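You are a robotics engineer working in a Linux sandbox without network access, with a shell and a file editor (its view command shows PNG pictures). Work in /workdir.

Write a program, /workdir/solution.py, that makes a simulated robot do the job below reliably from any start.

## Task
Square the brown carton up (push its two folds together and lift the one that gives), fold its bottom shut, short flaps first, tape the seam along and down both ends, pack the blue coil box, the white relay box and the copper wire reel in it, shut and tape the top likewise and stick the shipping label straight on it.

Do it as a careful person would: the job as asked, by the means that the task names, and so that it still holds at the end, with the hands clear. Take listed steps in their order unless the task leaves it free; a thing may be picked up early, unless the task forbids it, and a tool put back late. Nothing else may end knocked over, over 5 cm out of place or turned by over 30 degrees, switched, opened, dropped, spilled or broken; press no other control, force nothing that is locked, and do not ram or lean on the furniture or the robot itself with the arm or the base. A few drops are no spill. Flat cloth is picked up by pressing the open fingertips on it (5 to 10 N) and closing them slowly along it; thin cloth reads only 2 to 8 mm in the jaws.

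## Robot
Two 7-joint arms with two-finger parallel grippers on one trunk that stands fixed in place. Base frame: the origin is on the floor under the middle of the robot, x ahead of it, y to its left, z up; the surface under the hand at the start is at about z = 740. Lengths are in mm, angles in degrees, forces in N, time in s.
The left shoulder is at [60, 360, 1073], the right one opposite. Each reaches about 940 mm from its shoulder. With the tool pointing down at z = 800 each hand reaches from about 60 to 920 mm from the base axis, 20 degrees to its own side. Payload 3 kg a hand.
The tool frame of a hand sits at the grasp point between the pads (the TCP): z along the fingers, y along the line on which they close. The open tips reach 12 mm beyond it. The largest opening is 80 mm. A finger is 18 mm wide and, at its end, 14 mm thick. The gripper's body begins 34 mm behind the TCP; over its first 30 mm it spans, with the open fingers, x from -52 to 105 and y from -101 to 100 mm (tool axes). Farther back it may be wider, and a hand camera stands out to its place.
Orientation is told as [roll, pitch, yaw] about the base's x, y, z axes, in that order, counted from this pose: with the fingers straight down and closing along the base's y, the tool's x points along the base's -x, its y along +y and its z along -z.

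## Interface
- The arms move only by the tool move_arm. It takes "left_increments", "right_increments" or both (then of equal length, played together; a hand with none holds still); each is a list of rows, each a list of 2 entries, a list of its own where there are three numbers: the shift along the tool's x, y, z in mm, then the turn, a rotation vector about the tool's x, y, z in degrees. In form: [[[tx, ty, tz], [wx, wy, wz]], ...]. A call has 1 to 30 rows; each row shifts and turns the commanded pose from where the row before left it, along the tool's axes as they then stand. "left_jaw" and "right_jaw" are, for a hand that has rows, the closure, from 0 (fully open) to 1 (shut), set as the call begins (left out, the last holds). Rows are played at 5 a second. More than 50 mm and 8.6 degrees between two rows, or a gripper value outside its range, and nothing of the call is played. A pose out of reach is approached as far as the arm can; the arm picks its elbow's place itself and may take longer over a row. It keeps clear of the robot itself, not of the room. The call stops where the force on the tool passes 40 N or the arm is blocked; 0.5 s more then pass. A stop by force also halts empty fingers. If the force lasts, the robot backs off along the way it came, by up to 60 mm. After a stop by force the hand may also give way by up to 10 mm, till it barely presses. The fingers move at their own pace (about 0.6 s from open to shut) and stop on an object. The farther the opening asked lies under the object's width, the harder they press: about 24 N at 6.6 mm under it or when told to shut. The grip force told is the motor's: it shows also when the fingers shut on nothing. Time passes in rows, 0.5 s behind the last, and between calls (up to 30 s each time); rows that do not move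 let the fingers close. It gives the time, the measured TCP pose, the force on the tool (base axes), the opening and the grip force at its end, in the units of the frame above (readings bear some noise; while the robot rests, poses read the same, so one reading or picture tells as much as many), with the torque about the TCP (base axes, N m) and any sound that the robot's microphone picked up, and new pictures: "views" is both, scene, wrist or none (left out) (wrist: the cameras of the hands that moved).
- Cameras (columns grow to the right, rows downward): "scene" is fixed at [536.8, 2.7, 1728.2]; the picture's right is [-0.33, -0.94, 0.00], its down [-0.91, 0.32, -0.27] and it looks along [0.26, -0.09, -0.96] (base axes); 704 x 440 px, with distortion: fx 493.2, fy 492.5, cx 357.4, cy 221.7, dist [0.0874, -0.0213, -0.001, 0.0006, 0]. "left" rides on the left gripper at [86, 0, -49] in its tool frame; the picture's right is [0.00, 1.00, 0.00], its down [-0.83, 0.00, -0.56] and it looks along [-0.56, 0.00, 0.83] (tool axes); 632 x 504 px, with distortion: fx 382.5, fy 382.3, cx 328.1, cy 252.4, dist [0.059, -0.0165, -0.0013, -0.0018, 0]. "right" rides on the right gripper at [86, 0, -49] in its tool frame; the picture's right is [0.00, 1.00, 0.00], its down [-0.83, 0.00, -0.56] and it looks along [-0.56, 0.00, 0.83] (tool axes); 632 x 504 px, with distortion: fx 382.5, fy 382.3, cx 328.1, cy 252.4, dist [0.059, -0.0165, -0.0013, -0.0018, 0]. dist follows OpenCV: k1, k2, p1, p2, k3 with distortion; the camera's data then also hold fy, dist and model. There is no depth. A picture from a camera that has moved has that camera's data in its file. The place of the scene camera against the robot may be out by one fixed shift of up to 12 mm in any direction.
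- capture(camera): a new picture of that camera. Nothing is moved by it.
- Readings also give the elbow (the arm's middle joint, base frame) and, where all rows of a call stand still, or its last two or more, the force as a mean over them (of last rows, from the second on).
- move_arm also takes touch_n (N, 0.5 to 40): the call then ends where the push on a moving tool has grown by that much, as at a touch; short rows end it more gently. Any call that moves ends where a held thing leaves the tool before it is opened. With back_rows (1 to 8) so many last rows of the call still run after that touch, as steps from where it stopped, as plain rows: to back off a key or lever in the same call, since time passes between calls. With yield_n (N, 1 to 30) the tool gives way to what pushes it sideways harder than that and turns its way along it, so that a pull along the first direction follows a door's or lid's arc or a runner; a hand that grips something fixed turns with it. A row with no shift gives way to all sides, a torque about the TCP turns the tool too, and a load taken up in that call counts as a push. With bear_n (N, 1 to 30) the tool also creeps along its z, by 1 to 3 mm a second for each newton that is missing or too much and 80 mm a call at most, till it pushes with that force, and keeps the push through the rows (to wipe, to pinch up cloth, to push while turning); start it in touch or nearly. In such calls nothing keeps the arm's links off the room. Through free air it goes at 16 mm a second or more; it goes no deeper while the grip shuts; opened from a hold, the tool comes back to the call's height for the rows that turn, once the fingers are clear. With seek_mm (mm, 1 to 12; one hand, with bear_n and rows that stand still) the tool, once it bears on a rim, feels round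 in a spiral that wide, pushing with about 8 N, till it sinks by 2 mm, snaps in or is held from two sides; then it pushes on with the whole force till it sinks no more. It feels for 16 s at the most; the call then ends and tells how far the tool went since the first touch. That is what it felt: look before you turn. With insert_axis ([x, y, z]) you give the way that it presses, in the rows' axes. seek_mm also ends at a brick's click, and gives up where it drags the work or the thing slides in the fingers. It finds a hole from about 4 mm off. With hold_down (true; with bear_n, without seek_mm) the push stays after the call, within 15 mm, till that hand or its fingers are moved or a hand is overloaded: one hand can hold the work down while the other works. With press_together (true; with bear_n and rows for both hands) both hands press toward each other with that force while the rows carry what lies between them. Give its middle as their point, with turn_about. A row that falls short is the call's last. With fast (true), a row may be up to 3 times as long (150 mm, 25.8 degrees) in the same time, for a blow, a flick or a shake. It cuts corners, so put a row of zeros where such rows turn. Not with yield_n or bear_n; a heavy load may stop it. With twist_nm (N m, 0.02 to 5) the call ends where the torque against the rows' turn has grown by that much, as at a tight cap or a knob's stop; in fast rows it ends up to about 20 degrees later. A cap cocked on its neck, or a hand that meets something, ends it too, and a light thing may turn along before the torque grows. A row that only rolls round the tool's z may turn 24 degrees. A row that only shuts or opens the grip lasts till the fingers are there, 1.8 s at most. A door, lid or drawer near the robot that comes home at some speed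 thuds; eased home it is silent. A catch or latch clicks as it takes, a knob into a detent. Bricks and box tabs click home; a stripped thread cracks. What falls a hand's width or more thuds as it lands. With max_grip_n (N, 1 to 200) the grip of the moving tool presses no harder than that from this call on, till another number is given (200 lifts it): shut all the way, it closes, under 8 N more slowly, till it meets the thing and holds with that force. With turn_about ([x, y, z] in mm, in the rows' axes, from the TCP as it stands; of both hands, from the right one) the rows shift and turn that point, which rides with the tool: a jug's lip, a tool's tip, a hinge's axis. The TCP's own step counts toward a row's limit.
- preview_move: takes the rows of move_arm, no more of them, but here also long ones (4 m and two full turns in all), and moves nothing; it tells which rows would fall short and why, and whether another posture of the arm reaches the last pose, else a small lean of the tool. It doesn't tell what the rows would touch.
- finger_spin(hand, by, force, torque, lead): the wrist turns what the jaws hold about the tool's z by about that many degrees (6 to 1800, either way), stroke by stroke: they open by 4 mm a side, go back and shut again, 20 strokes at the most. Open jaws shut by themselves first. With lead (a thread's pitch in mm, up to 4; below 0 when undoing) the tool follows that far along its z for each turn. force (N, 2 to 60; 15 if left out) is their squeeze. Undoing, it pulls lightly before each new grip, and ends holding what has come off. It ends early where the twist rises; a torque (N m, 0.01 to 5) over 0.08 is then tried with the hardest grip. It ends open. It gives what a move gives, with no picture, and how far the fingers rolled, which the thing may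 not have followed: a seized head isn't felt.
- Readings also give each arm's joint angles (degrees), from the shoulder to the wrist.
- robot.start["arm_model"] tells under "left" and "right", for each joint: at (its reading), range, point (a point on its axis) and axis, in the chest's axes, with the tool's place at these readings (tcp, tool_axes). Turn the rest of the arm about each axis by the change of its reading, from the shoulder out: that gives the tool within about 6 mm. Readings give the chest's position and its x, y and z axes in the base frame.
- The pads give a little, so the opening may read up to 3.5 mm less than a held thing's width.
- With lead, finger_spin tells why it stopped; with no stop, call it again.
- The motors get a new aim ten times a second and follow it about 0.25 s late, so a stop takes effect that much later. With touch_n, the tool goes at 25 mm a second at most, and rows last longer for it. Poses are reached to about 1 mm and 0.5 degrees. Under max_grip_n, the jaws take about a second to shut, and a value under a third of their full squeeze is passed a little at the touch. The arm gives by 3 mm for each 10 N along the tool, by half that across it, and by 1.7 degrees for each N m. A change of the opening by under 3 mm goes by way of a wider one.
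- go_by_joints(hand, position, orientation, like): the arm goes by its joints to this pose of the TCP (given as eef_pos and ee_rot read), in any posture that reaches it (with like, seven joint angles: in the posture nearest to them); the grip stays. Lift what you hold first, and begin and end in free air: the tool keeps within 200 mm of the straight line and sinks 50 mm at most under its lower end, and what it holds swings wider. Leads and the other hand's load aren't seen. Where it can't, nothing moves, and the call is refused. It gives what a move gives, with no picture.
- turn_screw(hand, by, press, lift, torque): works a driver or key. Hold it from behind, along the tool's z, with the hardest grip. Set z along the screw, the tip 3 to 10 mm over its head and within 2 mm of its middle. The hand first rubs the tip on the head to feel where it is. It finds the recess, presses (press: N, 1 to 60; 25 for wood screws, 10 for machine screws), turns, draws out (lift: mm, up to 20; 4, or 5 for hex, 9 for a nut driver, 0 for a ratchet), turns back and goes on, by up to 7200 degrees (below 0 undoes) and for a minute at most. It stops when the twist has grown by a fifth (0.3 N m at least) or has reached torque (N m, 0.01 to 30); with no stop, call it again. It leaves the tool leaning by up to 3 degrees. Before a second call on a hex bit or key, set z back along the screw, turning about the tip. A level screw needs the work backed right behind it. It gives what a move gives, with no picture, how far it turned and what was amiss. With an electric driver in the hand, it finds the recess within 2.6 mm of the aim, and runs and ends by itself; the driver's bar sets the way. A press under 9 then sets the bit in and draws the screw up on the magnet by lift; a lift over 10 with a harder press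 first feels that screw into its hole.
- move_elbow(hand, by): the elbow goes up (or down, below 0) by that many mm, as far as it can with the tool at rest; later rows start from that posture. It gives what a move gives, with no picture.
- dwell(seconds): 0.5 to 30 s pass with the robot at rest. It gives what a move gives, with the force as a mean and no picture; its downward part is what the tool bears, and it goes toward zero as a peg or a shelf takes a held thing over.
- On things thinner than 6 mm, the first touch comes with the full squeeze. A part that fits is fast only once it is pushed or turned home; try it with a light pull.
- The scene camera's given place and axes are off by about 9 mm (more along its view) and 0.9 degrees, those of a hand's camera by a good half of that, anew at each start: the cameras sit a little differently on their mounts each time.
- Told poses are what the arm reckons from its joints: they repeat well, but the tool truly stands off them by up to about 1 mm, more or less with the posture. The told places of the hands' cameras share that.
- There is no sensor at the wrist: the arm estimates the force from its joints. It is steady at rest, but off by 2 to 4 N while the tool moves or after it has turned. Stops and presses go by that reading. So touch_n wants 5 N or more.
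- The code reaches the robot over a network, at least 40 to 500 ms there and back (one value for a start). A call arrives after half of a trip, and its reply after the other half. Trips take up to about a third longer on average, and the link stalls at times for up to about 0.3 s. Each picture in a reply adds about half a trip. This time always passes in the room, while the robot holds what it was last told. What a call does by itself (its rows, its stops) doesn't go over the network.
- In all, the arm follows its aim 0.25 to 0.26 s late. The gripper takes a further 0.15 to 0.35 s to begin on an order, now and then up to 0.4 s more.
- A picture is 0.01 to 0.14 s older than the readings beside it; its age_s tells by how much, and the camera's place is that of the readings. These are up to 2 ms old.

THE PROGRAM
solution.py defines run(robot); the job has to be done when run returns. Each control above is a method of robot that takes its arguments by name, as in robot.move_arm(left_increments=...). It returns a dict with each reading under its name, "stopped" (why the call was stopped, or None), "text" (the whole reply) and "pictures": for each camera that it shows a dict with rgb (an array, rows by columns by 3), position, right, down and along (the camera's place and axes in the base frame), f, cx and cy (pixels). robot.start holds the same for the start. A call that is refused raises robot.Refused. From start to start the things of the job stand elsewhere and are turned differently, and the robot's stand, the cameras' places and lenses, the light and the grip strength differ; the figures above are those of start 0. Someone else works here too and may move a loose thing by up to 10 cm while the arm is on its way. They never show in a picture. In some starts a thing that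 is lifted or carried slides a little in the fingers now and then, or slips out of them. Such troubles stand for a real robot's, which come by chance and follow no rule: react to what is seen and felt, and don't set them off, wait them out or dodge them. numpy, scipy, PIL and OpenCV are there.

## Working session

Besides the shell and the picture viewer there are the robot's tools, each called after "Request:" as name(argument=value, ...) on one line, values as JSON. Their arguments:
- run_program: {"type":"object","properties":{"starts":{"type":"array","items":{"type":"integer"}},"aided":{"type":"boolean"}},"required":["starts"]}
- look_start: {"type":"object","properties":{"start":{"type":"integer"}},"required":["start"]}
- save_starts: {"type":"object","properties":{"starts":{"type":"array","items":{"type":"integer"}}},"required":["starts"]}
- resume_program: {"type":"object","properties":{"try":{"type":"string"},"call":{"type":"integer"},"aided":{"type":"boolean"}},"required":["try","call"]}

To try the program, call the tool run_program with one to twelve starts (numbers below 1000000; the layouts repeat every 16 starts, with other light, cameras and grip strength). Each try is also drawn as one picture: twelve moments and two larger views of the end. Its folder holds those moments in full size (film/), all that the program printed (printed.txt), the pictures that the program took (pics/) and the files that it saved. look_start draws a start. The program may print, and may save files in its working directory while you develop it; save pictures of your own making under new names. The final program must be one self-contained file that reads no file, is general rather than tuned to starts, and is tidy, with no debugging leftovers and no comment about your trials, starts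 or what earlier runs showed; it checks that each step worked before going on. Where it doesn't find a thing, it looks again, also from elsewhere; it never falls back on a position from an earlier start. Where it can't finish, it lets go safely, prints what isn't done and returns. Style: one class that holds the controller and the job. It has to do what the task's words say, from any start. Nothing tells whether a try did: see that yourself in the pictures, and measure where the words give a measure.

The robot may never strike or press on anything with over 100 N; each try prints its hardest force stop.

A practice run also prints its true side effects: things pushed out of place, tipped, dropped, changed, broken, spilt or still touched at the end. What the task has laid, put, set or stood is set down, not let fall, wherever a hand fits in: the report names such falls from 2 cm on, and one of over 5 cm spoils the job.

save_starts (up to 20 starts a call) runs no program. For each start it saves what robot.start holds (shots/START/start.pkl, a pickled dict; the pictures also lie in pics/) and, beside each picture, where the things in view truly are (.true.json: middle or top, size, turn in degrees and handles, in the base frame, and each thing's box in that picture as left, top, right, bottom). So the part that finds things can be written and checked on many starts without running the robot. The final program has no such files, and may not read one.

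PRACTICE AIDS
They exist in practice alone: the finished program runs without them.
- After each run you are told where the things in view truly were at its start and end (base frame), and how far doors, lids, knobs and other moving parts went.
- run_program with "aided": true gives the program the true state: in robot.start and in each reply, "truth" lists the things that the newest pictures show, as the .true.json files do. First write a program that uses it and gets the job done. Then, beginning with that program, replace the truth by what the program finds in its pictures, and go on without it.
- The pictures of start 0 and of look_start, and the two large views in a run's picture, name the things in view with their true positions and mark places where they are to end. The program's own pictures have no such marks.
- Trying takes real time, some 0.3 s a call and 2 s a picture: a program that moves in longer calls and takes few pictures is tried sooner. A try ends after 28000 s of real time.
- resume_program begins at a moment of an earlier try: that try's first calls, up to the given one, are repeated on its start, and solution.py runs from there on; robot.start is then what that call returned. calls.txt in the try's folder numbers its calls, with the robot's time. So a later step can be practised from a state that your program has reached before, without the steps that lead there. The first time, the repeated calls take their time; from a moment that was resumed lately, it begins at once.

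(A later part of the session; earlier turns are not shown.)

```bash
cd /workdir && ls && wc -l src/* && cat src/1_head* src/2_motion*
```

```text
__pycache__
build.sh
ctest.py
dev.py
dry.py
ed.py
exp1.py
gtest.py
guns.json
harness.py
kin.py
last.sh
layouts.py
m.sh
mont.py
mtest.py
pall.sh
pdraw.py
pics
ptest.py
rec.py
rtest.py
runs
shots
show.py
solution.py
src
start0
t.py
tools_sheet.py
ttest.py
vis.py
vtest.py
  406 src/1_head.py
  135 src/2_motion.py
  425 src/3_vision.py
  205 src/4_plan.py
  607 src/5_job.py
    4 src/9_tail.py
 1782 total
"""Erect a carton, tape its bottom, pack three goods, tape its top and label it.

Lengths are in mm and angles in degrees, in the robot's base frame. A pose is a pair
(position, rotation matrix); a place on the table is an array (x, y, yaw). Round the
standing carton, s runs along the seam away from the robot and w across it to the left.
"""

from functools import lru_cache
from itertools import product
from types import SimpleNamespace

import cv2
import numpy as np
from scipy.spatial import ConvexHull
from scipy.spatial.transform import Rotation

X, Y, Z = np.eye(3)
HANDS = {"left": 1, "right": -1}
TOOL_DOWN = np.diag([-1.0, 1.0, -1.0])
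TABLE = 740.4
HOVER = 115.0  # how far back from a grasp the hand stops to look

# Places that suit the arms' reach: for working on the carton, and for turning it between the hands.
WORK = np.array([680.0, -120.0, -30.0])
TURNING = (660.0, (-200.0, -130.0))

# Carton: half the inner length and width, card thickness, flap length, half wall heights.
LONG, SHORT, CARD, FLAP, LONG_WALL, SHORT_WALL = 110.0, 75.0, 3.5, 76.0, 50.5, 47.0
FAR, LEFT, NEAR, RIGHT = 4, 5, 6, 7  # a carton's state: x, y, yaw, corner angle, these flaps
MIDDLE = {"bottom up": 866.5, "upright": 792.5, "on end": 853.9}

BLUE, WHITE, REEL = "blue coil box", "white relay box", "copper wire reel"
GUN, LABEL = "tape gun", "shipping label"


# ---------------------------------------------------------------- geometry

def vec(*values):
    return np.array(values, float)


def unit(v):
    return v / np.linalg.norm(v)


def sin(angle):
    return np.sin(np.radians(angle))


def cos(angle):
    return np.cos(np.radians(angle))


def wrap(angle, middle=0.0, period=360.0):
    """The angle equal to this one, modulo the period, that is nearest to the middle."""
    return (angle - middle + period / 2) % period - period / 2 + middle


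def azimuth(v):
    return np.degrees(np.arctan2(v[1], v[0]))


def axes(yaw):
    """The level directions ahead and to the left at this yaw."""
    return vec(cos(yaw), sin(yaw), 0), vec(-sin(yaw), cos(yaw), 0)


def turn(axis, angle):
    return Rotation.from_rotvec(axis * np.radians(angle)).as_matrix()


def frame(z, x):
    """The tool rotation with the fingers along z and the camera on the side of x."""
    z = unit(z)
    x = unit(x - z * (x @ z))
    return np.column_stack([x, np.cross(z, x), z])


def leaning(side, lean):
    """Fingers down, camera on this side, the hand leaning that way by so many degrees."""
    return frame(-Z * cos(lean) - side * sin(lean), side)


def at_tip(point, rotation, x=0.0, y=0.0):
    """The pose that puts this spot of the fingers' end on the point."""
    return point - rotation @ vec(x, y, 12), rotation


def shifted(pose, shift):
    return pose[0] + shift, pose[1]


def looking(eye, target):
    """The pose of a hand whose camera stands at the eye and looks at the target."""
    along = unit(target - eye)
    side = -unit(vec(along[0], along[1], 0))
    rotation = leaning(side, np.degrees(np.arccos(-along[2])) - 34)
    return eye - rotation @ vec(86, 0, -49), rotation


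def on_table(place, height=0.0):
    return vec(place[0], place[1], TABLE + height)


def placed(points, place):
    return points @ np.array([*axes(place[2]), Z]) + on_table(place)


def block(x, y, z, spacing=np.inf):
    """Corners of a block with these ranges, or a lattice of points through it."""
    ranges = [np.linspace(r[0], r[-1], len(r) + int((r[-1] - r[0]) / spacing)) for r in (x, y, z)]
    return np.array(list(product(*ranges)))


def level_grid(middle, half, cell):
    rows, columns = np.mgrid[-half[0]:half[0] + 1, -half[1]:half[1] + 1]
    return middle + cell * np.dstack([rows, columns, 0 * rows])


def plate(length, width, *heights):
    return block((-length / 2, length / 2), (-width / 2, width / 2), heights)


def disc(radius, *heights, x=0.0, y=0.0):
    return np.array([(x + radius * cos(a), y + radius * sin(a), height)
                     for height in heights for a in range(0, 360, 15)])


def prism(points):
    """An obstacle: the upright prism round these points, up to the highest of them."""
    return ConvexHull(points[:, :2]).equations, points[:, 2].max()


def distances(points, obstacles):
    least = np.full(points.shape[:-1], np.inf)
    for sides, top in obstacles:
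        beside = (points[..., :2] @ sides[:, :2].T + sides[:, 2]).max(axis=-1)
        least = np.minimum(least, np.maximum(beside, points[..., 2] - top))
    return least


def clearance(points, obstacles):
    return distances(points, obstacles).min()


@lru_cache(maxsize=64)
def hand_parts(opening, spacing=np.inf):
    """Blocks of the gripper in its tool frame: four of the fingers, body, plug, camera, wrist."""
    gap = opening / 2
    finger = [block((-9, 9), (gap, gap + 14), (-9, 12), spacing),
              block((-11, 11), (gap, gap + 24), (-34, -9), spacing)]
    return [*finger, *(part * vec(1, -1, 1) for part in finger),
            block((-31, 31), (-101, 101), (-100, -34), spacing),
            block((-52, -31), (-11, 11), (-100, -45), spacing),
            block((70, 105), (-22, 22), (-70, -34), spacing),
            block((-45, 45), (-45, 45), (-240, -100), 2 * spacing)]


def hand_points(poses, opening):
    points = np.vstack(hand_parts(opening, 18))
    return np.vstack([position + points @ rotation.T for position, rotation in poses])


def hand_room(hand, poses, opening, obstacles):
    """How far a hand keeps from the obstacles at these poses; negative if it can't get there."""
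    if not all(spare_reach(hand, pose) > 10 and -202 < wrist_roll(hand, pose) < 111 for pose in poses):
        return -1.0
    points = hand_points(poses, opening)
    points = points[points[:, 2] < max(top for _, top in obstacles) + 25]
    return min(clearance(points, obstacles), points[:, 2].min() - TABLE + 5)


def shoulder(hand):
    return vec(60, 360 * HANDS[hand], 1073)


def spare_reach(hand, pose):
    """How much farther the wrist could stretch at this pose."""
    fingers = pose[1][:, 2]
    arm = pose[0] - 210 * fingers - shoulder(hand)
    along = arm @ fingers
    return 719 - np.hypot(along, np.linalg.norm(arm - along * fingers) - 88)


def within_reach(hand, pose):
    """This pose in free air, drawn in toward the shoulder as far as need be."""
    while spare_reach(hand, pose) < 10:
        pose = shifted(pose, 4 * unit((shoulder(hand) - pose[0]) * vec(1, 1, 0)))
    return pose


def wrist_roll(hand, pose):
    """About the angle of the last joint, which turns from -209 to 119; the arms mirror each other."""
    return wrap(HANDS[hand] * (azimuth(pose[1][:, 1]) - 90 - azimuth(pose[0] - shoulder(hand))), -45)


def tracks_along(paths, step, degrees, rest):
    """Each hand's poses row by row along its path, all passing their waypoints together."""
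    length = max(map(len, paths.values()))
    paths = {hand: path + path[-1:] * (length - len(path)) for hand, path in paths.items()}
    tracks = {hand: path[:1] for hand, path in paths.items()}
    for leg in range(1, length):
        legs = {hand: vec(*increments(path[leg - 1:leg + 1])[0]) for hand, path in paths.items()}
        count = int(np.ceil(max(max(np.linalg.norm(shift) / step, np.linalg.norm(spin) / degrees)
                                for shift, spin in legs.values()) - 1e-6))
        for (hand, (shift, spin)), row in product(legs.items(), range(1, count + 1)):
            position, rotation = paths[hand][leg - 1]
            share = row / count
            tracks[hand].append((position + rotation @ shift * share, rotation @ turn(spin, share)))
    return {hand: track + track[-1:] * max(rest, len(track) == 1) for hand, track in tracks.items()}


def increments(poses):
    """The shift and the turn from each pose to the next, in the tool's axes."""
    return [[(a[1].T @ (b[0] - a[0])).tolist(), Rotation.from_matrix(a[1].T @ b[1]).as_rotvec(True).tolist()]
            for a, b in zip(poses, poses[1:])]


def solve(residuals, start, prior, spread, noise):
    """Robust Gauss-Newton steps on residuals in pixels, with a Gaussian prior."""
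    x = start.copy()
    for _ in range(3):
        r = residuals(x)
        slope = np.column_stack([(residuals(x + step) - r) / 0.01 for step in 0.01 * np.eye(len(x))])
        weighted = slope.T / (1 + (r / noise) ** 2) / 4
        x -= np.linalg.solve(weighted @ slope + np.diag(spread ** -2.0),
                             weighted @ r + (x - prior) / spread ** 2)
    return x


def ramp(value, low, high):
    return np.clip((value - low) / (high - low), 0, 1)


# ---------------------------------------------------------------- poses at the carton

def at_left_fold(site, lean, out, up):
    """The left fingers as a stop at the left fold of the lying carton."""
    w = axes(site[2])[1]
    return at_tip(on_table(site, up) + w * (LONG + out), leaning(w, lean), x=-9)


def at_right_fold(site, angle, press, up=0.0):
    """The right fingers pushing at the right fold, as it rises about the lower wall's edge."""
    w = axes(site[2])[1]
    out = LONG + 2 * SHORT * cos(angle) + CARD * sin(angle) - press
    return at_tip(on_table(site, 2 * SHORT * sin(angle) - 5 + up) - w * out,
                  leaning(w, np.interp(angle, [0, 30], [5, 0])), x=9)


def astride_fold(site, angle, press, aside=0.0):
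    """The right jaws, 50 mm open, astride the risen fold and pressing it toward its hinge."""
    u, w = axes(site[2])
    lean = np.interp(angle, [90, 150], [15, 0])
    drop = 50 * sin(lean)
    if angle < 90 - lean:
        aside += drop * sin(lean) / cos(lean) - CARD * sin(angle)
    else:
        aside += ((drop - CARD) * cos(angle) - CARD) / sin(angle)
    fold = on_table(site, 6.6 - drop) - w * LONG + (Z * sin(angle) - w * cos(angle)) * (2 * SHORT - press)
    return at_tip(fold + w * aside, frame(w * sin(lean) - Z * cos(lean), -u), y=-25)


def turning_place(site):
    """Where the carton is turned between the hands: as near as may be to where it was opened."""
    return vec(TURNING[0], np.clip(site[1], *TURNING[1]), 0)


def squeezing(point, yaw, half, pitch):
    """Both hands' fingertips on two opposite walls, this far to either side of the point."""
    s, w = axes(yaw)
    down = s * sin(pitch) - Z * cos(pitch)
    return [at_tip(point + side * w * half, frame(down * cos(42) - side * w * sin(42), side * w), x=-9)
            for side in HANDS.values()]


def tumbling(tumble, start, end, progress, lift, press):
    """Both hands' poses part of the way through a turn of the carton between them."""
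    place, angle = start + (end - start) * progress, tumble.angle * progress
    s, w = axes(place[2])
    middle = on_table(place, tumble.heights[0] * cos(angle) + tumble.heights[1] * abs(sin(angle)) + lift)
    point = middle + turn(w, angle) @ (s * tumble.grip[0] + Z * tumble.grip[1])
    return squeezing(point, place[2], tumble.half - press, tumble.pitch - angle)


# Turns of the carton between both hands: the angle, the heights of its middle before and after,
# half its width, the grip's place (ahead, up) from its middle, and the hands' pitch at first.
STAND_UP = SimpleNamespace(angle=90, heights=(78.5, 126.1), half=113.5, grip=(-15, 36.5), pitch=50)
SWIVEL = SimpleNamespace(angle=0, heights=(126.1, 0), half=78.5, grip=(-20, 15), pitch=25)
ONTO_END = SimpleNamespace(angle=-90, heights=(126.1, 113.5), half=78.5, grip=(0, 16), pitch=-40)
ONTO_BOTTOM = SimpleNamespace(angle=-90, heights=(113.5, 52.1), half=78.5, grip=(16, 50), pitch=-52)


def outside_flap(hinge, out, angle, radius, lean, gap=0.0):
    """Fingers on the outer face of a flap; while it hangs outward, their side rides its edge."""
    along, face = Z * cos(angle) - out * sin(angle), out * cos(angle) + Z * sin(angle)
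    rotation = leaning(out, lean)
    if angle < -lean:
        edge = hinge + along * FLAP + face * CARD
        return at_tip(edge + rotation[:, 2] * (FLAP - radius) + out * (gap + 2), rotation, x=-9)
    return at_tip(hinge + along * radius + face * (CARD + gap), rotation,
                  x=9 if face @ rotation[:, 0] < 0 else -9)


def inside_flap(hinge, out, angle, radius, lean, gap=0.0):
    """Fingertips on the inner face of a flap."""
    along, face = Z * cos(angle) - out * sin(angle), out * cos(angle) + Z * sin(angle)
    return at_tip(hinge + along * radius - face * gap, leaning(out, lean), x=9)


def rolling(top, yaw, along, height, slope, pitch, press):
    """The right hand's pose that presses the gun's roller on a point of the seam's line.

    The surface there faces `slope` degrees from up toward +s; the gun points `pitch` degrees
    down. `press` is about the force, by which the arm and the gun in the jaws give way.
    """
    s, w = axes(yaw)
    normal = s * sin(slope) + Z * cos(slope)
    ahead, back = s * cos(pitch) - Z * sin(pitch), s * sin(pitch) + Z * cos(pitch)
    roller = top + s * along + Z * height + 12 * normal - press * (0.4 * normal + back * (back @ normal))
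    return roller - 178 * ahead + 36 * back, frame(w, -ahead)


# ---------------------------------------------------------------- models

def carton_plates(state, stance):
    """The corners of the carton's four walls and eight flaps, for a state and a stance.

    Lying, its place is that of the wall on the table; else that of its middle.
    """
    across = SHORT * vec(cos(state[3]), sin(state[3]), 0)
    corners = np.array([LONG * X - across, LONG * X + across, across - LONG * X, -LONG * X - across])
    along = np.roll(corners, -1, axis=0) - corners
    along /= np.linalg.norm(along, axis=1, keepdims=True)
    out = np.cross(along, Z)
    ends = np.stack([corners, np.roll(corners, -1, axis=0)], axis=1)
    rim = np.outer([SHORT_WALL, LONG_WALL] * 2, Z)

    def slabs(ends, span, thickness):
        steps = np.stack([0 * span, span, thickness, span + thickness], axis=1)
        return (ends[:, :, None] + steps[:, None]).reshape(4, 8, 3)

    plates = [slabs(ends - rim[:, None], 2 * rim, CARD * out)]
    lower = np.full(4, 0.0 if stance in ("lying", "bottom up") else 90.0)
    for up, angles in ((1, state[4:8, None]), (-1, lower[:, None])):
        face = out * cos(angles) + up * Z * sin(angles)
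        hinge = (ends + (up * rim + CARD / 2 * (out - face))[:, None]
                 + 3 * np.stack([along, -along], axis=1))
        plates.append(slabs(hinge, FLAP * (up * Z * cos(angles) - out * sin(angles)), CARD * face))
    plates = np.concatenate(plates)
    if stance == "lying":
        return placed((plates + across) @ np.array([-Y, Z, -X]) + CARD * Z, state)
    if stance == "on end":
        plates = plates @ np.array([-Z, Y, X])
    return placed(plates + (MIDDLE[stance] - TABLE) * Z, state)


# How each thing looks: `zones` are areas of one tone each, painted in order inside a margin
# of the tone `round`; the outline of `parts` is an edge in `feature`; `solids` are obstacles.
# For the goods, `pack` is the hand's lean, the grip's shift from the middle and its depth,
# then the fingers' place (s, w, height) in the carton and their lean along the seam.
THINGS = {
    BLUE: SimpleNamespace(
        size=(95, 52, 36), period=180, round="not blue", feature="not blue",
        zones=[("blue", plate(95, 52, 36)), ("light", plate(80, 38, 36))],
        parts=[plate(80, 38, 36)], solids=[plate(95, 52, 0, 36)],
        pack=(20, 30, 12, (60, 50, 45.6), 27)),
    WHITE: SimpleNamespace(
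        size=(70, 45, 34), period=180, round="table", feature="bright",
        zones=[("white", plate(70, 45, 34)), ("print", plate(48, 26, 34))],
        parts=[plate(70, 45, 34)], solids=[plate(70, 45, 0, 34)],
        pack=(20, 15, 12, (-6, 50, 34.6), 0)),
    REEL: SimpleNamespace(
        size=(50, 50, 40), period=1, round="not dark", feature="dark",
        zones=[("dark", disc(25, 40))],
        parts=[disc(25, 40)], solids=[disc(25, 0, 40)],
        pack=(-33, 0, 16, (-6, -35, 31.6), 0)),
    GUN: SimpleNamespace(  # its place is that of the grip on its handle
        period=360, round="not red", feature="red",
        zones=[("card", disc(52, 52, x=74, y=26.5)), ("red", disc(35, 53, x=74, y=26.5)),
               ("red", block((-110, 8), (-10, 10), (43,)))],
        parts=[disc(35.5, 53, x=74, y=26.5), block((-116, 14), (-10, 10), (15, 42))],
        solids=[disc(54, 0, 58, x=74, y=26.5), block((-116, 30), (-11, 40), (0, 44)),
                block((110, 192), (-50, 10), (0, 58))]),
    LABEL: SimpleNamespace(  # its yaw points from its free end into the feeder
        period=360, round="any", feature="bright",
        zones=[("dark", block((-14, 92), (-58, 58), (74.6,))), ("light", plate(100, 64, 74.6))],
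        parts=[plate(100, 64, 74.6)],
        solids=[block((-26, 96), (-61, 61), (0, 75)), plate(100, 64, 0, 75)]),
}
GOODS = (BLUE, WHITE, REEL)

# The gun's handle and its roll of tape, in the frame of the hand that holds it.
HELD_GUN = block((-14, 90), (-10.5, 10.5), (-13.4, -5)), disc(53, -24, 24, x=-74, y=26.5)

# Edge features: weights on (warmth, redness, brightness), their range, the least step.
FEATURES = {
    "card": ((1, 0, 0), 0.05, 0.45, 0.15),
    "not card": ((-1, 0, 0), -0.45, -0.05, 0.15),
    "not blue": ((1, 0, 0), -0.8, -0.05, 0.2),
    "red": ((0, 1, 0), 0.4, 0.9, 0.15),
    "bright": ((0, 0, 1), -1.0, 1.5, 0.06),
    "dark": ((-1, 0, -1), -0.5, 1.4, 0.2),
}


class CartonPacker:
    """The controller of both arms, the vision and the job.

    A step that goes wrong raises RuntimeError; it is then tried again from what is seen.
    """

    def __init__(self, robot):
        self.robot = robot
        self.readings = robot.start
        self.aim = {hand: self.pose(hand) for hand in HANDS}
        self.heard = ""
        self.pictures = {}
        self.grey = {}
        self.mounts = {camera: np.zeros(6) for camera in ("scene", *HANDS)}
        self.places = {}
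        self.clutter = []
        self.table = None
        self.carton = None
        self.stance = "lying"
        self.site = None
        self.held = {}
        self.gun_home = None

    # ------------------------------------------------------------ motion

    def pose(self, hand):
        angles = Rotation.from_euler("xyz", self.readings[hand + "_ee_rot"], degrees=True)
        return vec(*self.readings[hand + "_eef_pos"]), angles.as_matrix() @ TOOL_DOWN

    def force(self, hand):
        return vec(*self.readings.get(hand + "_mean force", self.readings[hand + "_wrist_force"]))

    def opening(self, hand):
        return self.readings[hand + "_gripper_width"]

    def call(self, control, **arguments):
        """Work one control; keep its readings, sounds and pictures."""
        try:
            reply = getattr(self.robot, control)(**arguments)
        except self.robot.Refused as refusal:
            raise RuntimeError(f"{control} was refused: {refusal}") from refusal
        if control != "capture":
            self.readings = reply
            self.pictures = {}
        self.heard += str(reply.get("heard") or "")
        for camera, shot in (reply.get("pictures") or {}).items():
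            self.pictures[camera] = self.develop(camera, shot)
        return reply

    def move(self, left=None, right=None, step=40, degrees=8, rest=0, jaws=None, views=None,
             touch=None):
        """Lead the hands through poses in step with each other; True if a touch ended it.

        Slow work in contact that a brief knock has stopped is taken up once more, more slowly.
        """
        tracks = tracks_along({hand: [self.aim[hand], *([path] if isinstance(path, tuple) else path)]
                               for hand, path in zip(HANDS, (left, right)) if path is not None},
                              step, degrees, rest)
        options = {hand + "_jaw": 1 - opening / 80 for hand, opening in (jaws or {}).items()}
        if touch:
            options["touch_n"] = touch
        self.heard = ""
        total = max(map(len, tracks.values())) - 1
        for first in range(0, total, 30):
            if views and first + 30 >= total:
                options["views"] = views
            for hand, track in tracks.items():
                options[hand + "_increments"] = increments(track[first:first + 31])
            reply = self.call("move_arm", **options)
            trouble = reply["stopped"] or next((key for key in reply if "out of reach" in key), None)
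            if not trouble:
                continue
            self.aim.update({hand: self.pose(hand) for hand in tracks})
            if touch and "as was asked" in trouble:
                return True
            if "left the tool" in trouble:
                self.held = {hand: held for hand, held in self.held.items() if self.opening(hand) > 10}
            if "passed its limit" not in trouble or not 2.5 < step <= 15:
                raise RuntimeError(trouble)
            gaps = sum(np.linalg.norm([pose[0] - self.aim[hand][0] for pose in track], axis=1)
                       for hand, track in tracks.items())
            row = first + gaps[first:first + 30].argmin()
            return self.move(**{hand: track[row:] for hand, track in tracks.items()},
                             step=2.5, degrees=degrees, rest=rest, views=views, touch=touch)
        self.aim.update({hand: track[-1] for hand, track in tracks.items()})
        return False

    def travel(self, left=None, right=None, **options):
        """Move through free air, turning each wrist the way it can, and take up any drift."""
        paths = {}
        for hand, path in (("left", left), ("right", right)):
            if path is None:
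                continue
            paths[hand] = [path] if isinstance(path, tuple) else list(path)
            paths[hand][:-1] = [within_reach(hand, pose) for pose in paths[hand][:-1]]
            start, end = self.aim[hand], paths[hand][0]
            rolls = wrist_roll(hand, start), wrist_roll(hand, end)
            if abs(rolls[1] - rolls[0]) > 120:
                middle = (start[0] + end[0]) / 2
                heading = azimuth(middle - shoulder(hand)) + HANDS[hand] * np.mean(rolls)
                paths[hand].insert(0, (middle, leaning(-axes(heading)[0], 0)))
        self.move(**paths, rest=1, **options)
        for hand in paths:
            if hand not in self.held and np.linalg.norm(self.pose(hand)[0] - self.aim[hand][0]) > 2.5:
                self.aim[hand] = self.pose(hand)

    def grip(self, hand, opening):
        """Set the jaws, wait for them, and return the opening that they reach."""
        self.move(**{hand: self.aim[hand]}, rest=4, jaws={hand: opening})
        return self.opening(hand)

    def rise(self, *hands, height=960):
        """Lift the hands straight up, and inward only as far as their reach asks."""
        self.move(**{hand: within_reach(hand, shifted(self.aim[hand], max(0, height - self.aim[hand][0][2]) * Z))
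                     for hand in hands})

    def park(self, *hands):
        """Take the hands out of the scene camera's view of the table."""
        self.travel(**{hand: (vec(370, 540 * HANDS[hand], 1030), TOOL_DOWN) for hand in hands},
                    views="scene")

    def lookout(self, hand):
        """The pose from which a hand's camera sees the whole carton from its own side."""
        return looking(vec(575, -120 + 290 * HANDS[hand], 1130), on_table(WORK, 100))

    def unwind(self, hand):
        """Bring the arm, in free air, to a plain posture with its elbow up."""
        position, rotation = self.aim[hand]
        angles = Rotation.from_matrix(rotation @ TOOL_DOWN).as_euler("xyz", degrees=True)
        like = [-HANDS[hand] * azimuth(position - shoulder(hand)), 10, 0, 110, 0, 60,
                wrist_roll(hand, self.aim[hand])]
        self.call("go_by_joints", hand=hand, position=position.tolist(),
                  orientation=angles.tolist(), like=[float(angle) for angle in like])
        self.aim[hand] = self.pose(hand)
```

```bash
cd /workdir && cat src/4_plan*
```

```text
    # ------------------------------------------------------------ planning

    def solids(self, *names):
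        return [prism(placed(solid, self.places[name])) for name in names for solid in THINGS[name].solids]

    def obstacles(self, *but):
        """All that stands on the table, except the carton and the things named."""
        return self.clutter + self.solids(*(name for name in self.places if name not in but))

    def carton_solid(self, state=None, stance=None):
        state = self.carton if state is None else state
        return prism(carton_plates(state, stance or self.stance).reshape(-1, 3))

    def tumble_room(self, tumble, start, end):
        """The points that the hands sweep in a turn of the carton, and their spare reach."""
        pairs = [tumbling(tumble, start, end, progress, 0, press)
                 for progress, press in ((0, -18), (0.5, 0), (1, -18))]
        spare = min(spare_reach(hand, pose) for pair in pairs for hand, pose in zip(HANDS, pair))
        return hand_points([pose for pair in pairs for pose in pair], 44), spare

    def opening_room(self, site):
        """The points that carton and hands sweep from here until it stands, and the spare reach."""
        flat = block((-128, 128), (-262, 112), (0,), 20)
        overfolded = block((-128, 128), (0,), (0, 106), 20) @ np.array([X, Y, Y + Z]) + 112 * Y
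        left = [at_left_fold(site, 0, 12, 1), at_left_fold(site, 24, 20, 8), at_left_fold(site, 24, 45, 12)]
        right = [at_right_fold(site, 0, -12, 6), astride_fold(site, 133, 0)]
        hands, spare = self.tumble_room(STAND_UP, site, turning_place(site))
        points = [placed(flat, self.carton[:3] + (site - self.carton[:3]) * k) for k in (0.25, 0.5, 0.75, 1)]
        points += [placed(overfolded, site), hand_points(left + right, 56), hands]
        return np.vstack(points), min(spare, *(spare_reach("left", pose) for pose in left),
                                      *(spare_reach("right", pose) for pose in right))

    def working_room(self):
        """The points that carton and hands sweep low over the table once it stands."""
        turning = turning_place(self.site)
        footprints = [placed(disc(radius, 0), place) for radius in (50, 100, 145) for place in (WORK, turning)]
        return np.vstack([*footprints, *(self.tumble_room(tumble, turning, turning)[0]
                                         for tumble in (ONTO_END, ONTO_BOTTOM))])

    def choose_site(self):
        """Where to open the carton: in reach, clear of what stays, and with few goods in the way."""
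        fixed, goods = self.obstacles(*GOODS), [self.solids(name) for name in GOODS]

        def cost(site):
            points, spare = self.opening_room(site)
            return (30 * max(0, 20 - clearance(points[points[:, 2] < TABLE + 60], fixed))
                    + 30 * max(0, 20 - spare) + 60 * sum(clearance(points, good) < 15 for good in goods)
                    + abs(site - vec(680, -150, 5)) @ vec(0.8, 0.2, 2))

        sites = product(np.arange(self.table[0][0] + 70, 711, 20), range(-260, 1, 15), (0, 8, 16))
        return min((vec(*site) for site in sites), key=cost)

    def grasp_pose(self, name, place, grasp):
        ahead = axes(wrap(place[2], grasp.heading, THINGS[name].period))[0]
        height = THINGS[name].size[2] - grasp.depth
        return at_tip(on_table(place, height) + ahead * grasp.shift, leaning(-ahead, grasp.lean))

    def grasp_room(self, name, place, grasp, obstacles):
        """The room that a hand has on its way to a grasp; negative if it can't get there."""
        pose = self.grasp_pose(name, place, grasp)
        poses = [pose, shifted(pose, -50 * pose[1][:, 2]), shifted(pose, -HOVER * pose[1][:, 2]),
                 shifted(pose, 60 * Z)]
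        return hand_room(grasp.hand, poses, grasp.opening, obstacles)

    def grasps(self, name, place, ways, obstacles):
        """The possible grasps of these ways (hand, lean, shift, depth), the best first."""
        headings = range(0, 360, 15) if name == REEL else (place[2], place[2] + 180)
        rated = []
        for (hand, lean, shift, depth), heading in product(ways, headings):
            grasp = SimpleNamespace(hand=hand, lean=lean, shift=shift, depth=depth, heading=heading,
                                    opening=THINGS[name].size[1] + 22)
            room = self.grasp_room(name, place, grasp, obstacles)
            if room > 4:
                roll = wrist_roll(hand, self.grasp_pose(name, place, grasp))
                rated.append((min(room, 15) - abs(lean) / 3 - abs(roll + 45) / 30
                              - 10 * (hand == "right"), grasp))
        return [grasp for _, grasp in sorted(rated, key=lambda pair: -pair[0])]

    def packing_obstacles(self, name):
        """What will stand round a good when its turn comes to be packed."""
        open_carton = (self.carton_solid() if self.stance == "upright"
                       else self.carton_solid(vec(*WORK, 90, -62, -62, -62, -62), "upright"))
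        return self.obstacles(*GOODS[:GOODS.index(name) + 1]) + [open_carton]

    def packing_grasps(self, name, place, obstacles=None):
        return self.grasps(name, place, [("left", *THINGS[name].pack[:3])],
                           obstacles or self.packing_obstacles(name))

    def moving_grasps(self, name, place, obstacles, hands=HANDS):
        near_end = (THINGS[name].size[0] / 2 - 20) * (name != REEL)
        ways = [(hand, lean, shift, 14) for hand in hands
                for lean, shift in ((0, 0), (-15, 0), (-30, 0), (-35, near_end), (-50, 1.25 * near_end))]
        return self.grasps(name, place, ways, obstacles)

    def free_room(self, name, places, obstacles):
        """How far a good at each of these places keeps from all else; negative if off the table."""
        outline = block(*((-size / 2, size / 2) for size in THINGS[name].size[:2]), (0,), 15)
        points = np.array([placed(outline, place) for place in places])
        on_it = ((points[..., :2] > self.table[0] + 18) & (points[..., :2] < self.table[1] - 18))
        return np.where(on_it.all(axis=(1, 2)), distances(points, obstacles).min(axis=1), -1)

    def settled(self, name, place, keep_free, later, margin=0):
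        """Whether a good stands out of the way on the left; given what stands `later`, fit to pack."""
        if clearance(keep_free, [prism(placed(THINGS[name].solids[0], place))]) < 12 + margin:
            return False
        return place[1] > 60 if later is None else any(
            self.grasp_room(name, place, grasp, later) > 3 + margin
            for grasp in self.packing_grasps(name, place, later))

    def plan_shift(self, name, keep_free, anchor, to_pack, beyond=-60):
        """A spot, and the grasps here and there, that bring a good on toward packing, or None.

        The spot is out of the way, fit for packing if that is asked, and as near to the anchor as can be;
        or else it is one where the left hand can take over.
        """
        start, thing = self.places[name], THINGS[name]
        obstacles, later = self.obstacles(name) + [self.carton_solid()], self.packing_obstacles(name)
        grasps = self.moving_grasps(name, start, obstacles)
        kinds = [next(grasp for grasp in grasps if (grasp.hand, grasp.lean) == kind)
                 for kind in dict.fromkeys((grasp.hand, grasp.lean) for grasp in grasps)]
        if not grasps:
            return None
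        spots = [vec(*spot) for spot in product(range(600, 860, 15), np.arange(beyond, 400, 15),
                                                range(0, thing.period, 30))]
        spots.sort(key=lambda spot: np.linalg.norm(spot[:2] - anchor)
                   + abs(wrap(spot[2] - start[2], 0, thing.period)) / 6)
        rooms = self.free_room(name, spots, obstacles) if spots else []

        def for_good(spot):
            return self.settled(name, spot, keep_free, later if to_pack else None, 6)

        def for_now(spot):
            return (all(grasp.hand == "right" for grasp in grasps)
                    and self.moving_grasps(name, spot, obstacles, ["left"]))

        for suits, options, (least, most) in product(
                (for_good, for_now), (kinds[:2], kinds[2:]), ((30, np.inf), (14, 30))):
            for spot in (spot for spot, room in zip(spots, rooms)
                         if options and least < room <= most and suits(spot)):
                turns = range(0, 360, 15) if name == REEL else (spot[2], spot[2] + 180)
                for grasp in options:
                    for heading in sorted(turns, key=lambda heading: abs(wrap(heading - grasp.heading))):
                        setting = SimpleNamespace(**{**vars(grasp), "heading": heading})
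                        if self.grasp_room(name, spot, setting, obstacles) > 9:
                            return spot, grasp, setting
        return None

    def nudging(self, name, place, hand, lean, roll):
        """Shut fingertips on top of a good; the hand leans toward its shoulder."""
        ahead = axes(azimuth(on_table(place) - shoulder(hand)))[0]
        rotation = leaning(ahead, -lean) @ turn(Z, -HANDS[hand] * roll)
        position = at_tip(on_table(place, THINGS[name].size[2]), rotation)[0]
        return position + Z * (abs(rotation[2, :2]) @ (9, 14)), rotation

    def plan_nudge(self, name):
        """A near place to slide a good to, where it can be gripped, and the hand's way; or None."""
        start, obstacles = self.places[name], self.obstacles(name) + [self.carton_solid()]
        if self.moving_grasps(name, start, obstacles):
            return None
        least = min(8, self.free_room(name, [start], obstacles)[0] - 2)
        for distance, heading in product((40, 60, 80, 110), range(0, 360, 20)):
            way = [start + axes(heading)[0] * distance * share for share in (0, 0.25, 0.5, 0.75, 1)]
            if (self.free_room(name, way, obstacles).min() > least
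                    and all(self.moving_grasps(name, place, obstacles) for place in way[-2:])):
                for lean, hand, roll in product((0, 20, 35, 45), HANDS, (180, 90, 270, 45, 20, 0)):
                    poses = [self.nudging(name, place, hand, lean, roll) for place in way[::2]]
                    if hand_room(hand, poses, 4, obstacles) > 3:
                        return way[-1], (hand, lean, roll)
        return None

    def plan_move(self, names, keep_free, anchor, to_pack):
        """The next move for one of these goods, or for another one in their way; or None."""
        names = sorted(names, key=lambda name: np.linalg.norm(self.places[name][:2] - anchor))
        for name in names:
            if plan := self.plan_shift(name, keep_free, anchor, name in to_pack):
                return self.shift_good, name, *plan
        for name in names:
            if plan := self.plan_nudge(name):
                return self.nudge_good, name, *plan
        for name in (name for name in GOODS if name in self.places and name not in names):
            if plan := self.plan_shift(name, keep_free, anchor, name in to_pack, self.places[name][1] + 25):
                return self.shift_good, name, *plan
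        return None

    def plan_moves(self, goods, keep_free):
        """The shortest sequence found that settles these goods; if need be, only the first fit to pack."""
        real, best = self.places, None
        for to_pack, anchor in product((goods, goods[:1]), ((660, 270), (600, 400), (780, 220), (600, 200))):
            self.places, moves = dict(real), []
            while len(moves) < (4 + 4 * (len(to_pack) == 1) if best is None else len(best) - 1) + 1:
                names = [name for name in goods if not self.settled(
                    name, self.places[name], keep_free, self.packing_obstacles(name) if name in to_pack else None)]
                move = names and self.plan_move(names, keep_free, anchor, to_pack)
                if not move:
                    best = best if names else moves
                    break
                moves.append(move)
                self.places[move[1]] = move[2]
            if best is not None and (len(best) < 3 or anchor == (600, 200)):
                break
        self.places = real
        if best is None:
            raise RuntimeError("there is no room to arrange the goods")
        return best
```

```bash
cd /workdir && sed -n 1,330p src/5_job.py
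```

```text
    # ------------------------------------------------------------ handling loose things

    def look_again(self, name, hand):
        """Update a thing's place from the hand's newest picture; it must still be about there."""
        before = self.places[name]
        sight = self.spot(name, [self.pictures[hand]], before, 40)
        if sight is None:
            self.rise(hand, height=1000)
            self.find(name)
            raise RuntimeError(f"the {name} isn't where it was")
        self.places[name] = sight.place
        if (np.linalg.norm(sight.place[:2] - before[:2]) > 15
                or abs(wrap(sight.place[2] - before[2], 0, THINGS[name].period)) > 10):
            raise RuntimeError(f"the {name} has moved")

    def pick(self, name, hand, pose_at, opening, width):
        """Go to a thing, looking at it on the way, and grip it; `pose_at(place)` is the grasp."""
        pose = pose_at(self.places[name])
        hover = shifted(pose, -HOVER * pose[1][:, 2])
        self.travel(**{hand: [shifted(hover, 70 * Z), hover]}, jaws={hand: opening}, views="wrist")
        self.look_again(name, hand)
        pose = pose_at(self.places[name])
        self.move(**{hand: shifted(pose, -45 * pose[1][:, 2])}, step=25, views="wrist" if name in GOODS else None)
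        if name in GOODS:
            self.look_again(name, hand)
            pose = pose_at(self.places[name])
        if self.move(**{hand: pose}, step=10, touch=12):
            raise RuntimeError(f"the fingers met something above the {name}")
        if abs(self.grip(hand, 0) - width + 1) > 5:
            self.grip(hand, opening)
            raise RuntimeError(f"the {name} isn't well in the jaws")
        self.held[hand] = SimpleNamespace(name=name, pose=pose, opening=opening, width=width)

    def set_down(self, hand, pose, lift):
        """Carry what the hand holds to a pose, lower it till it stands, and let go."""
        held = self.held[hand]
        above = shifted(pose, lift * Z)
        self.rise(hand, height=above[0][2])
        self.travel(**{hand: [above, shifted(pose, 25 * Z)]}, step=30, degrees=7)
        self.move(**{hand: pose}, step=6, touch=8)
        self.grip(hand, held.opening)
        del self.held[hand]
        self.move(**{hand: shifted(self.aim[hand], -HOVER * pose[1][:, 2])}, views="wrist")

    def shift_good(self, name, spot, grasp, setting):
        """Move a good to another place on the table."""
        hand, thing = grasp.hand, THINGS[name]
        other = "left" if hand == "right" else "right"
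        if abs(self.aim[other][0][1]) < 500:
            self.park(other)
        self.pick(name, hand, lambda place: self.grasp_pose(name, place, grasp), grasp.opening, thing.size[1])
        start, end = self.aim[hand], self.grasp_pose(name, spot, setting)
        way = np.vstack([disc(120, 0) * k + start[0] + (end[0] - start[0]) * share
                         for k in (0.3, 0.65, 1) for share in np.linspace(0, 1, 12)])
        obstacles = self.obstacles(name) + [self.carton_solid()]
        lift = next((lift for lift in (45, 60, 100) if clearance(way + (lift - 30) * Z, obstacles) > 8), 200)
        self.set_down(hand, end, lift)
        self.places[name] = spot
        self.look_again(name, hand)
        self.rise(hand)

    def drag(self, hand, start, end, opening, press):
        """Press the fingertips on a thing, by so many mm, and slide it along the table."""
        self.travel(**{hand: [shifted(start, 130 * Z - 30 * start[1][:, 2]), shifted(start, 25 * Z)]},
                    jaws={hand: opening})
        self.move(**{hand: shifted(start, -press * Z)}, step=8, rest=1)
        self.move(**{hand: shifted(end, -press * Z)}, step=12, degrees=3, rest=1)
        self.move(**{hand: [shifted(end, 30 * Z), shifted(end, 130 * Z - 30 * end[1][:, 2])]})

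    def nudge_good(self, name, spot, way):
        """Slide a good that can't be gripped where it stands."""
        hand = way[0]
        self.park("left" if hand == "right" else "right")
        pose = self.nudging(name, self.places[name], *way)
        self.travel(**{hand: shifted(pose, 60 * Z - HOVER * pose[1][:, 2])}, jaws={hand: 80}, views="wrist")
        self.look_again(name, hand)
        self.drag(hand, *(self.nudging(name, place, *way) for place in (self.places[name], spot)), 4, 4)
        self.places[name] = spot
        self.rise(hand)
        self.find(name)

    def arrange(self, goods, keep_free):
        """Move goods about until these are out of the way and stand fit for packing."""
        for _ in range(4):
            for action, name, spot, *way in self.plan_moves(goods, keep_free):
                action(name, spot, *way)
                if np.linalg.norm(self.places[name][:2] - spot[:2]) > 8:
                    break
            else:
                return
        raise RuntimeError("the goods are still in the way")

    def let_go(self):
        """Put back what the hands still hold, but for the sticky label, and take them up and away."""
        for hand in HANDS:
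            held = self.held.get(hand)
            try:
                if held and self.opening(hand) < held.width / 2:
                    del self.held[hand]
                elif held and held.name == GUN:
                    self.put_gun_back()
                elif held and held.name in GOODS:
                    self.set_down(hand, held.pose, 180)
                if hand not in self.held and self.opening(hand) < 10:
                    self.grip(hand, 40)
                self.rise(hand, height=max(1000, self.aim[hand][0][2] + 20))
            except RuntimeError as trouble:
                print(f"Taking the {hand} hand away: {trouble}")

    # ------------------------------------------------------------ erecting the carton

    def make_room(self):
        """Choose where to open the carton, and move the goods that are in the way."""
        self.site = self.choose_site()
        keep_free = np.vstack([self.opening_room(self.site)[0], self.working_room()])
        self.arrange(GOODS, keep_free[keep_free[:, 2] < TABLE + 65])

    def drag_carton(self, start, end, height):
        """Slide the carton along the table under the right hand's open fingertips."""
        self.drag("right", *(at_tip(on_table(place, height), leaning(-axes(place[2])[0], 0))
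                             for place in (start, end)), 80, 7)

    def square_up(self):
        """Open the flat carton and fold it beyond square, so that it springs back to square."""
        for _ in range(8):
            state = self.view_carton()
            off_site = abs(state[:3] - self.site) / (12, 12, 4)
            if state[3] > 70:
                return
            if state[3] > 15:
                self.overfold(state[:3], state[3])
            elif off_site.max() > 1:
                middles = [place - vec(*axes(place[2])[1][:2], 0) * SHORT for place in (state[:3], self.site)]
                self.drag_carton(*middles, 11.6)
                self.carton[:3] = self.site
            else:
                self.pop_open(state[:3])
        raise RuntimeError("the carton doesn't stay square")

    def squeeze(self, yaw):
        """The force with which the hands press toward each other across this direction."""
        return (self.force("left") - self.force("right")) @ axes(yaw)[1] / 2

    def pop_open(self, site):
        """Push the two folds together and lift the right one, which gives."""
        def left(press):
            return at_left_fold(site, 1, -press, 1.6)

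        self.travel([at_left_fold(site, 0, 12, 120), at_left_fold(site, 0, 12, 25)],
                    [at_right_fold(site, 0, -12, 125), at_right_fold(site, 0, -12, 30)],
                    jaws={"left": 56, "right": 56})
        self.move(at_left_fold(site, 1, 8, 4), at_right_fold(site, 0, -8, 10), step=10)
        self.move([left(-4), left(11)], [at_right_fold(site, 0, press, 7.5) for press in (-4, 11)],
                  step=3, rest=2)
        self.move(right=at_right_fold(site, 0, 11, 31), step=6, rest=2)
        self.move(left(4), [at_right_fold(site, 20, 6), at_right_fold(site, 27, 4), at_right_fold(site, 33, 4)],
                  step=6, rest=3)
        if self.squeeze(site[2]) > 16:
            self.move(left(2), [at_right_fold(site, 20, 0), at_right_fold(site, 0, 5, 10)], step=10)
            self.move(at_left_fold(site, 1, 12, 4), at_right_fold(site, 0, -12, 10), step=8)
            self.rise(*HANDS, height=900)
            return
        self.move(right=[at_right_fold(site, angle, 4) for angle in (39, 45)], step=10, rest=1)
        self.move(left=at_left_fold(site, 22, -2, 8.2), step=10)
        self.move(right=[at_right_fold(site, angle, 2) for angle in (50, 55, 60)], step=10, rest=4)
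        self.move(right=[at_right_fold(site, 45, -1), at_right_fold(site, 30, -6),
                         at_right_fold(site, 22, -20)], step=12)
        self.move([at_left_fold(site, 22, 15, 14), at_left_fold(site, 10, 30, 180)],
                  [at_right_fold(site, 22, -22, 10), at_right_fold(site, 22, -22, 130)])
        self.carton[3] = 21

    def overfold(self, site, angle):
        """Lead the risen fold over to the other side, as far as the creases go, and back."""
        beside = astride_fold(site, angle, -10, -10)
        self.travel([at_left_fold(site, 12, 20, 130), at_left_fold(site, 12, 14, 25)],
                    [shifted(beside, 80 * Z), shifted(beside, 25 * Z)], jaws={"left": 56, "right": 50})
        self.move(at_left_fold(site, 12, 10, 7), astride_fold(site, angle, -3, -8), step=12)
        self.move(at_left_fold(site, 12, 1.5, 5.2), astride_fold(site, angle, 2, 2), step=4)
        self.move(at_left_fold(site, 24, 2.5, 8.8),
                  [astride_fold(site, a, 3, 2) for a in np.linspace(angle, 70, 8)[1:]], step=10)
        upright = range(74, 99, 6)
        self.move([at_left_fold(site, 24, max(3, 27 - 74 * cos(a) / sin(a)), 8.8) for a in upright],
                  [astride_fold(site, a, 8, 1) for a in upright], step=6, rest=1)
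        self.move(left=[at_left_fold(site, 24, 45, 20), at_left_fold(site, 24, 85, 150),
                        at_left_fold(site, 0, 220, 250)])
        self.move(right=[astride_fold(site, a, 7) for a in np.linspace(102, 133, 8)], step=10, rest=10)
        self.move(right=[astride_fold(site, a, 0) for a in range(125, 74, -10)], step=15, rest=1)
        self.move(right=shifted(self.aim["right"], 100 * Z - 30 * axes(site[2])[1]))
        self.carton[3] = 78

    def tumble(self, tumble, start, end, stance, state):
        """Squeeze the carton between both hands, turn it, and see that it is as meant."""
        def both(*pairs):
            return {hand: list(poses) for hand, poses in zip(HANDS, zip(*pairs))}

        def at(progress, lift, press):
            return tumbling(tumble, start, end, progress, lift, press)

        self.travel(**both(at(0, 110, -40), at(0, 0, -18)), jaws={"left": 44, "right": 44})
        try:
            self.move(**both(at(0, 0, -6)), step=8)
            self.move(**both(at(0, 0, 5)), step=3, rest=2)
            if self.squeeze(start[2]) < 4:
                raise RuntimeError("the carton isn't between the hands")
            self.move(**both(*(at(k, 11, 5) for k in np.linspace(0, 1, 10))), step=15, degrees=5)
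            self.move(**both(at(1, -1, 5)), step=4, rest=1)
        except RuntimeError as trouble:
            print(f"Turning the carton: {trouble}")
        apart = {hand: side * axes(end[2])[1] for hand, side in HANDS.items()}
        self.move(**{hand: shifted(self.aim[hand], 23 * apart[hand]) for hand in HANDS}, step=10)
        self.move(**{hand: shifted(self.aim[hand], 27 * apart[hand] + 130 * Z) for hand in HANDS})
        before = self.stance, self.carton
        self.stance, self.carton = stance, state
        try:
            self.view_carton()
        except RuntimeError:
            self.stance, self.carton = before
            raise

    def stand_up(self):
        """Stand the squared carton on its top flaps."""
        state = self.carton_now()
        start = state[:3] - vec(*axes(state[2])[1][:2], 0) * 112 * cos(state[3]) / sin(state[3])
        end = turning_place(self.site)
        self.tumble(STAND_UP, start, end, "bottom up", vec(*end[:2], -90, 88, 0, 0, 0, 0))

    def turn_over(self):
        """Turn the carton end over end, in two quarter turns, onto its taped bottom."""
        state, turning = self.carton_now(), turning_place(self.site)
        if self.stance == "bottom up" and (abs(state[:3] - turning) > (15, 15, 5)).any():
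            self.tumble(SWIVEL, state[:3], turning, "bottom up", vec(*turning, *state[3:]))
        if self.stance == "bottom up":
            end = turning - 15 * X
            self.tumble(ONTO_END, self.carton[:3], end, "on end", vec(*end, 90, 0, 0, 0, 0))
        end = turning + 20 * X
        self.tumble(ONTO_BOTTOM, self.carton[:3], end, "upright", vec(*end, 90, 0, 0, 0, 0))

    # ------------------------------------------------------------ flaps

    def hinges(self):
        """The middle of each upper flap's hinge, with the direction outward from it."""
        s, w = axes(self.carton[2])
        middle = vec(*self.carton[:2], MIDDLE[self.stance])
        return {FAR: (middle + s * LONG + Z * SHORT_WALL, s), NEAR: (middle - s * LONG + Z * SHORT_WALL, -s),
                LEFT: (middle + w * SHORT + Z * LONG_WALL, w), RIGHT: (middle - w * SHORT + Z * LONG_WALL, -w)}

    def align(self):
        """Lead the standing carton by its right flap to the working place."""
        for _ in range(3):
            start = self.carton_now().copy()
            if (abs(start[:3] - WORK) < (14, 14, 4)).all():
                return
            angle = np.clip(start[RIGHT], -40, 30)

            def pose(progress, up):
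                place = start[:3] + (WORK - start[:3]) * progress
                s, w = axes(place[2])
                along = Z * cos(angle) + w * sin(angle)
                hinge = vec(*place[:2], MIDDLE[self.stance] + LONG_WALL + up) - w * (SHORT + CARD / 2)
                return hinge + 58 * along, frame(-along, -s)

            self.travel(right=[pose(0, 90), pose(0, 0)], jaws={"right": 56})
            if self.grip("right", 0) < 0.5:
                raise RuntimeError("the flap isn't in the jaws")
            self.move(right=[pose(k, 1) for k in np.linspace(0.2, 1, 5)], step=15, degrees=5)
            self.grip("right", 40)
            self.move(right=pose(1, 90))
            self.carton[:3] = WORK
        raise RuntimeError("the carton doesn't stay at the working place")

    def splay(self, left_flap, right_flap):
        """Bend two opposite flaps outward till they stay out of the way."""
        first_lean, last_lean = (20, 5) if left_flap == LEFT else (8, 0)
        for _ in range(3):
            state = self.carton_now()
            if max(state[left_flap], state[right_flap]) < -45:
                return
            hinges = self.hinges()
            start = min(40, max(0, state[left_flap], state[right_flap]))

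            def both(*steps):
                return {hand: [inside_flap(*hinges[flap], angle, radius,
                                           np.interp(angle, [-60, 0], [last_lean, first_lean]), gap)
                               for angle, radius, gap in steps]
                        for hand, flap in zip(HANDS, (left_flap, right_flap))}

            self.travel(**both((0, 135, 12 + start), (start, 58, 12)), jaws={"left": 56, "right": 56})
            self.move(**both(*((angle, 58, 0) for angle in np.linspace(start, -105, 12))), step=15, rest=2)
            retreat = both((-70, 65, 5), (-40, 75, 10), (-25, 140, 10), (-40, 150, 30))
            self.travel(**{hand: [within_reach(hand, pose) for pose in path] for hand, path in retreat.items()},
                        step=20)
            self.carton[[left_flap, right_flap]] = -60
        raise RuntimeError("the flaps don't stay spread")

    def open_out(self):
        self.align()
        self.splay(LEFT, RIGHT)
        if self.stance == "upright":
            self.splay(NEAR, FAR)

    def fold_short_flaps(self):
        """Fold both short flaps well in at once; they spring back only part of the way."""
        hinges, first = self.hinges(), np.minimum(self.carton[[NEAR, FAR]], 60)

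        def both(angles, gap=0.0, up=0.0):
            near, far = angles
            lean = np.interp(far, [-60, 0, 80], [-8, 0, 18])
            radii = np.interp(angles, [20, 80], [58, 40])
            return (shifted(outside_flap(*hinges[NEAR], near, radii[0], 28, gap * 1.8), up * Z),
                    shifted(outside_flap(*hinges[FAR], far, radii[1], lean, gap), up * Z))

        def paths(*pairs):
            return [list(poses) for poses in zip(*pairs)]

        self.travel(*paths(both(first, 12, 110), both(first, 12)), jaws={"left": 56, "right": 56})
        steps = np.linspace(first, (130, 130), int((130 - first.min()) / 10) + 1)
        self.move(*paths(*(both(angles, -2 * (angles.min() < 0)) for angles in steps)), step=12, rest=5)
        self.move(*paths(both((100, 100)), both((70, 70), 8), both((70, 70), 20, 70)), step=15)
        self.carton[[NEAR, FAR]] = 65
        self.travel(right=self.lookout("right"), views="both")
        if self.find_carton()[[NEAR, FAR]].min() < 35:
            raise RuntimeError("a short flap hasn't stayed folded")

    def fold_right_flap(self):
        """Fold the right long flap down and keep the right hand on it."""
        hinge, out = self.hinges()[RIGHT]
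        first = min(self.carton[RIGHT], 80)

        def at(angle, gap=0.0):
            return outside_flap(hinge + 20 * axes(self.carton[2])[0], out, angle, 58 if angle < 50 else 50, 42, gap)
```

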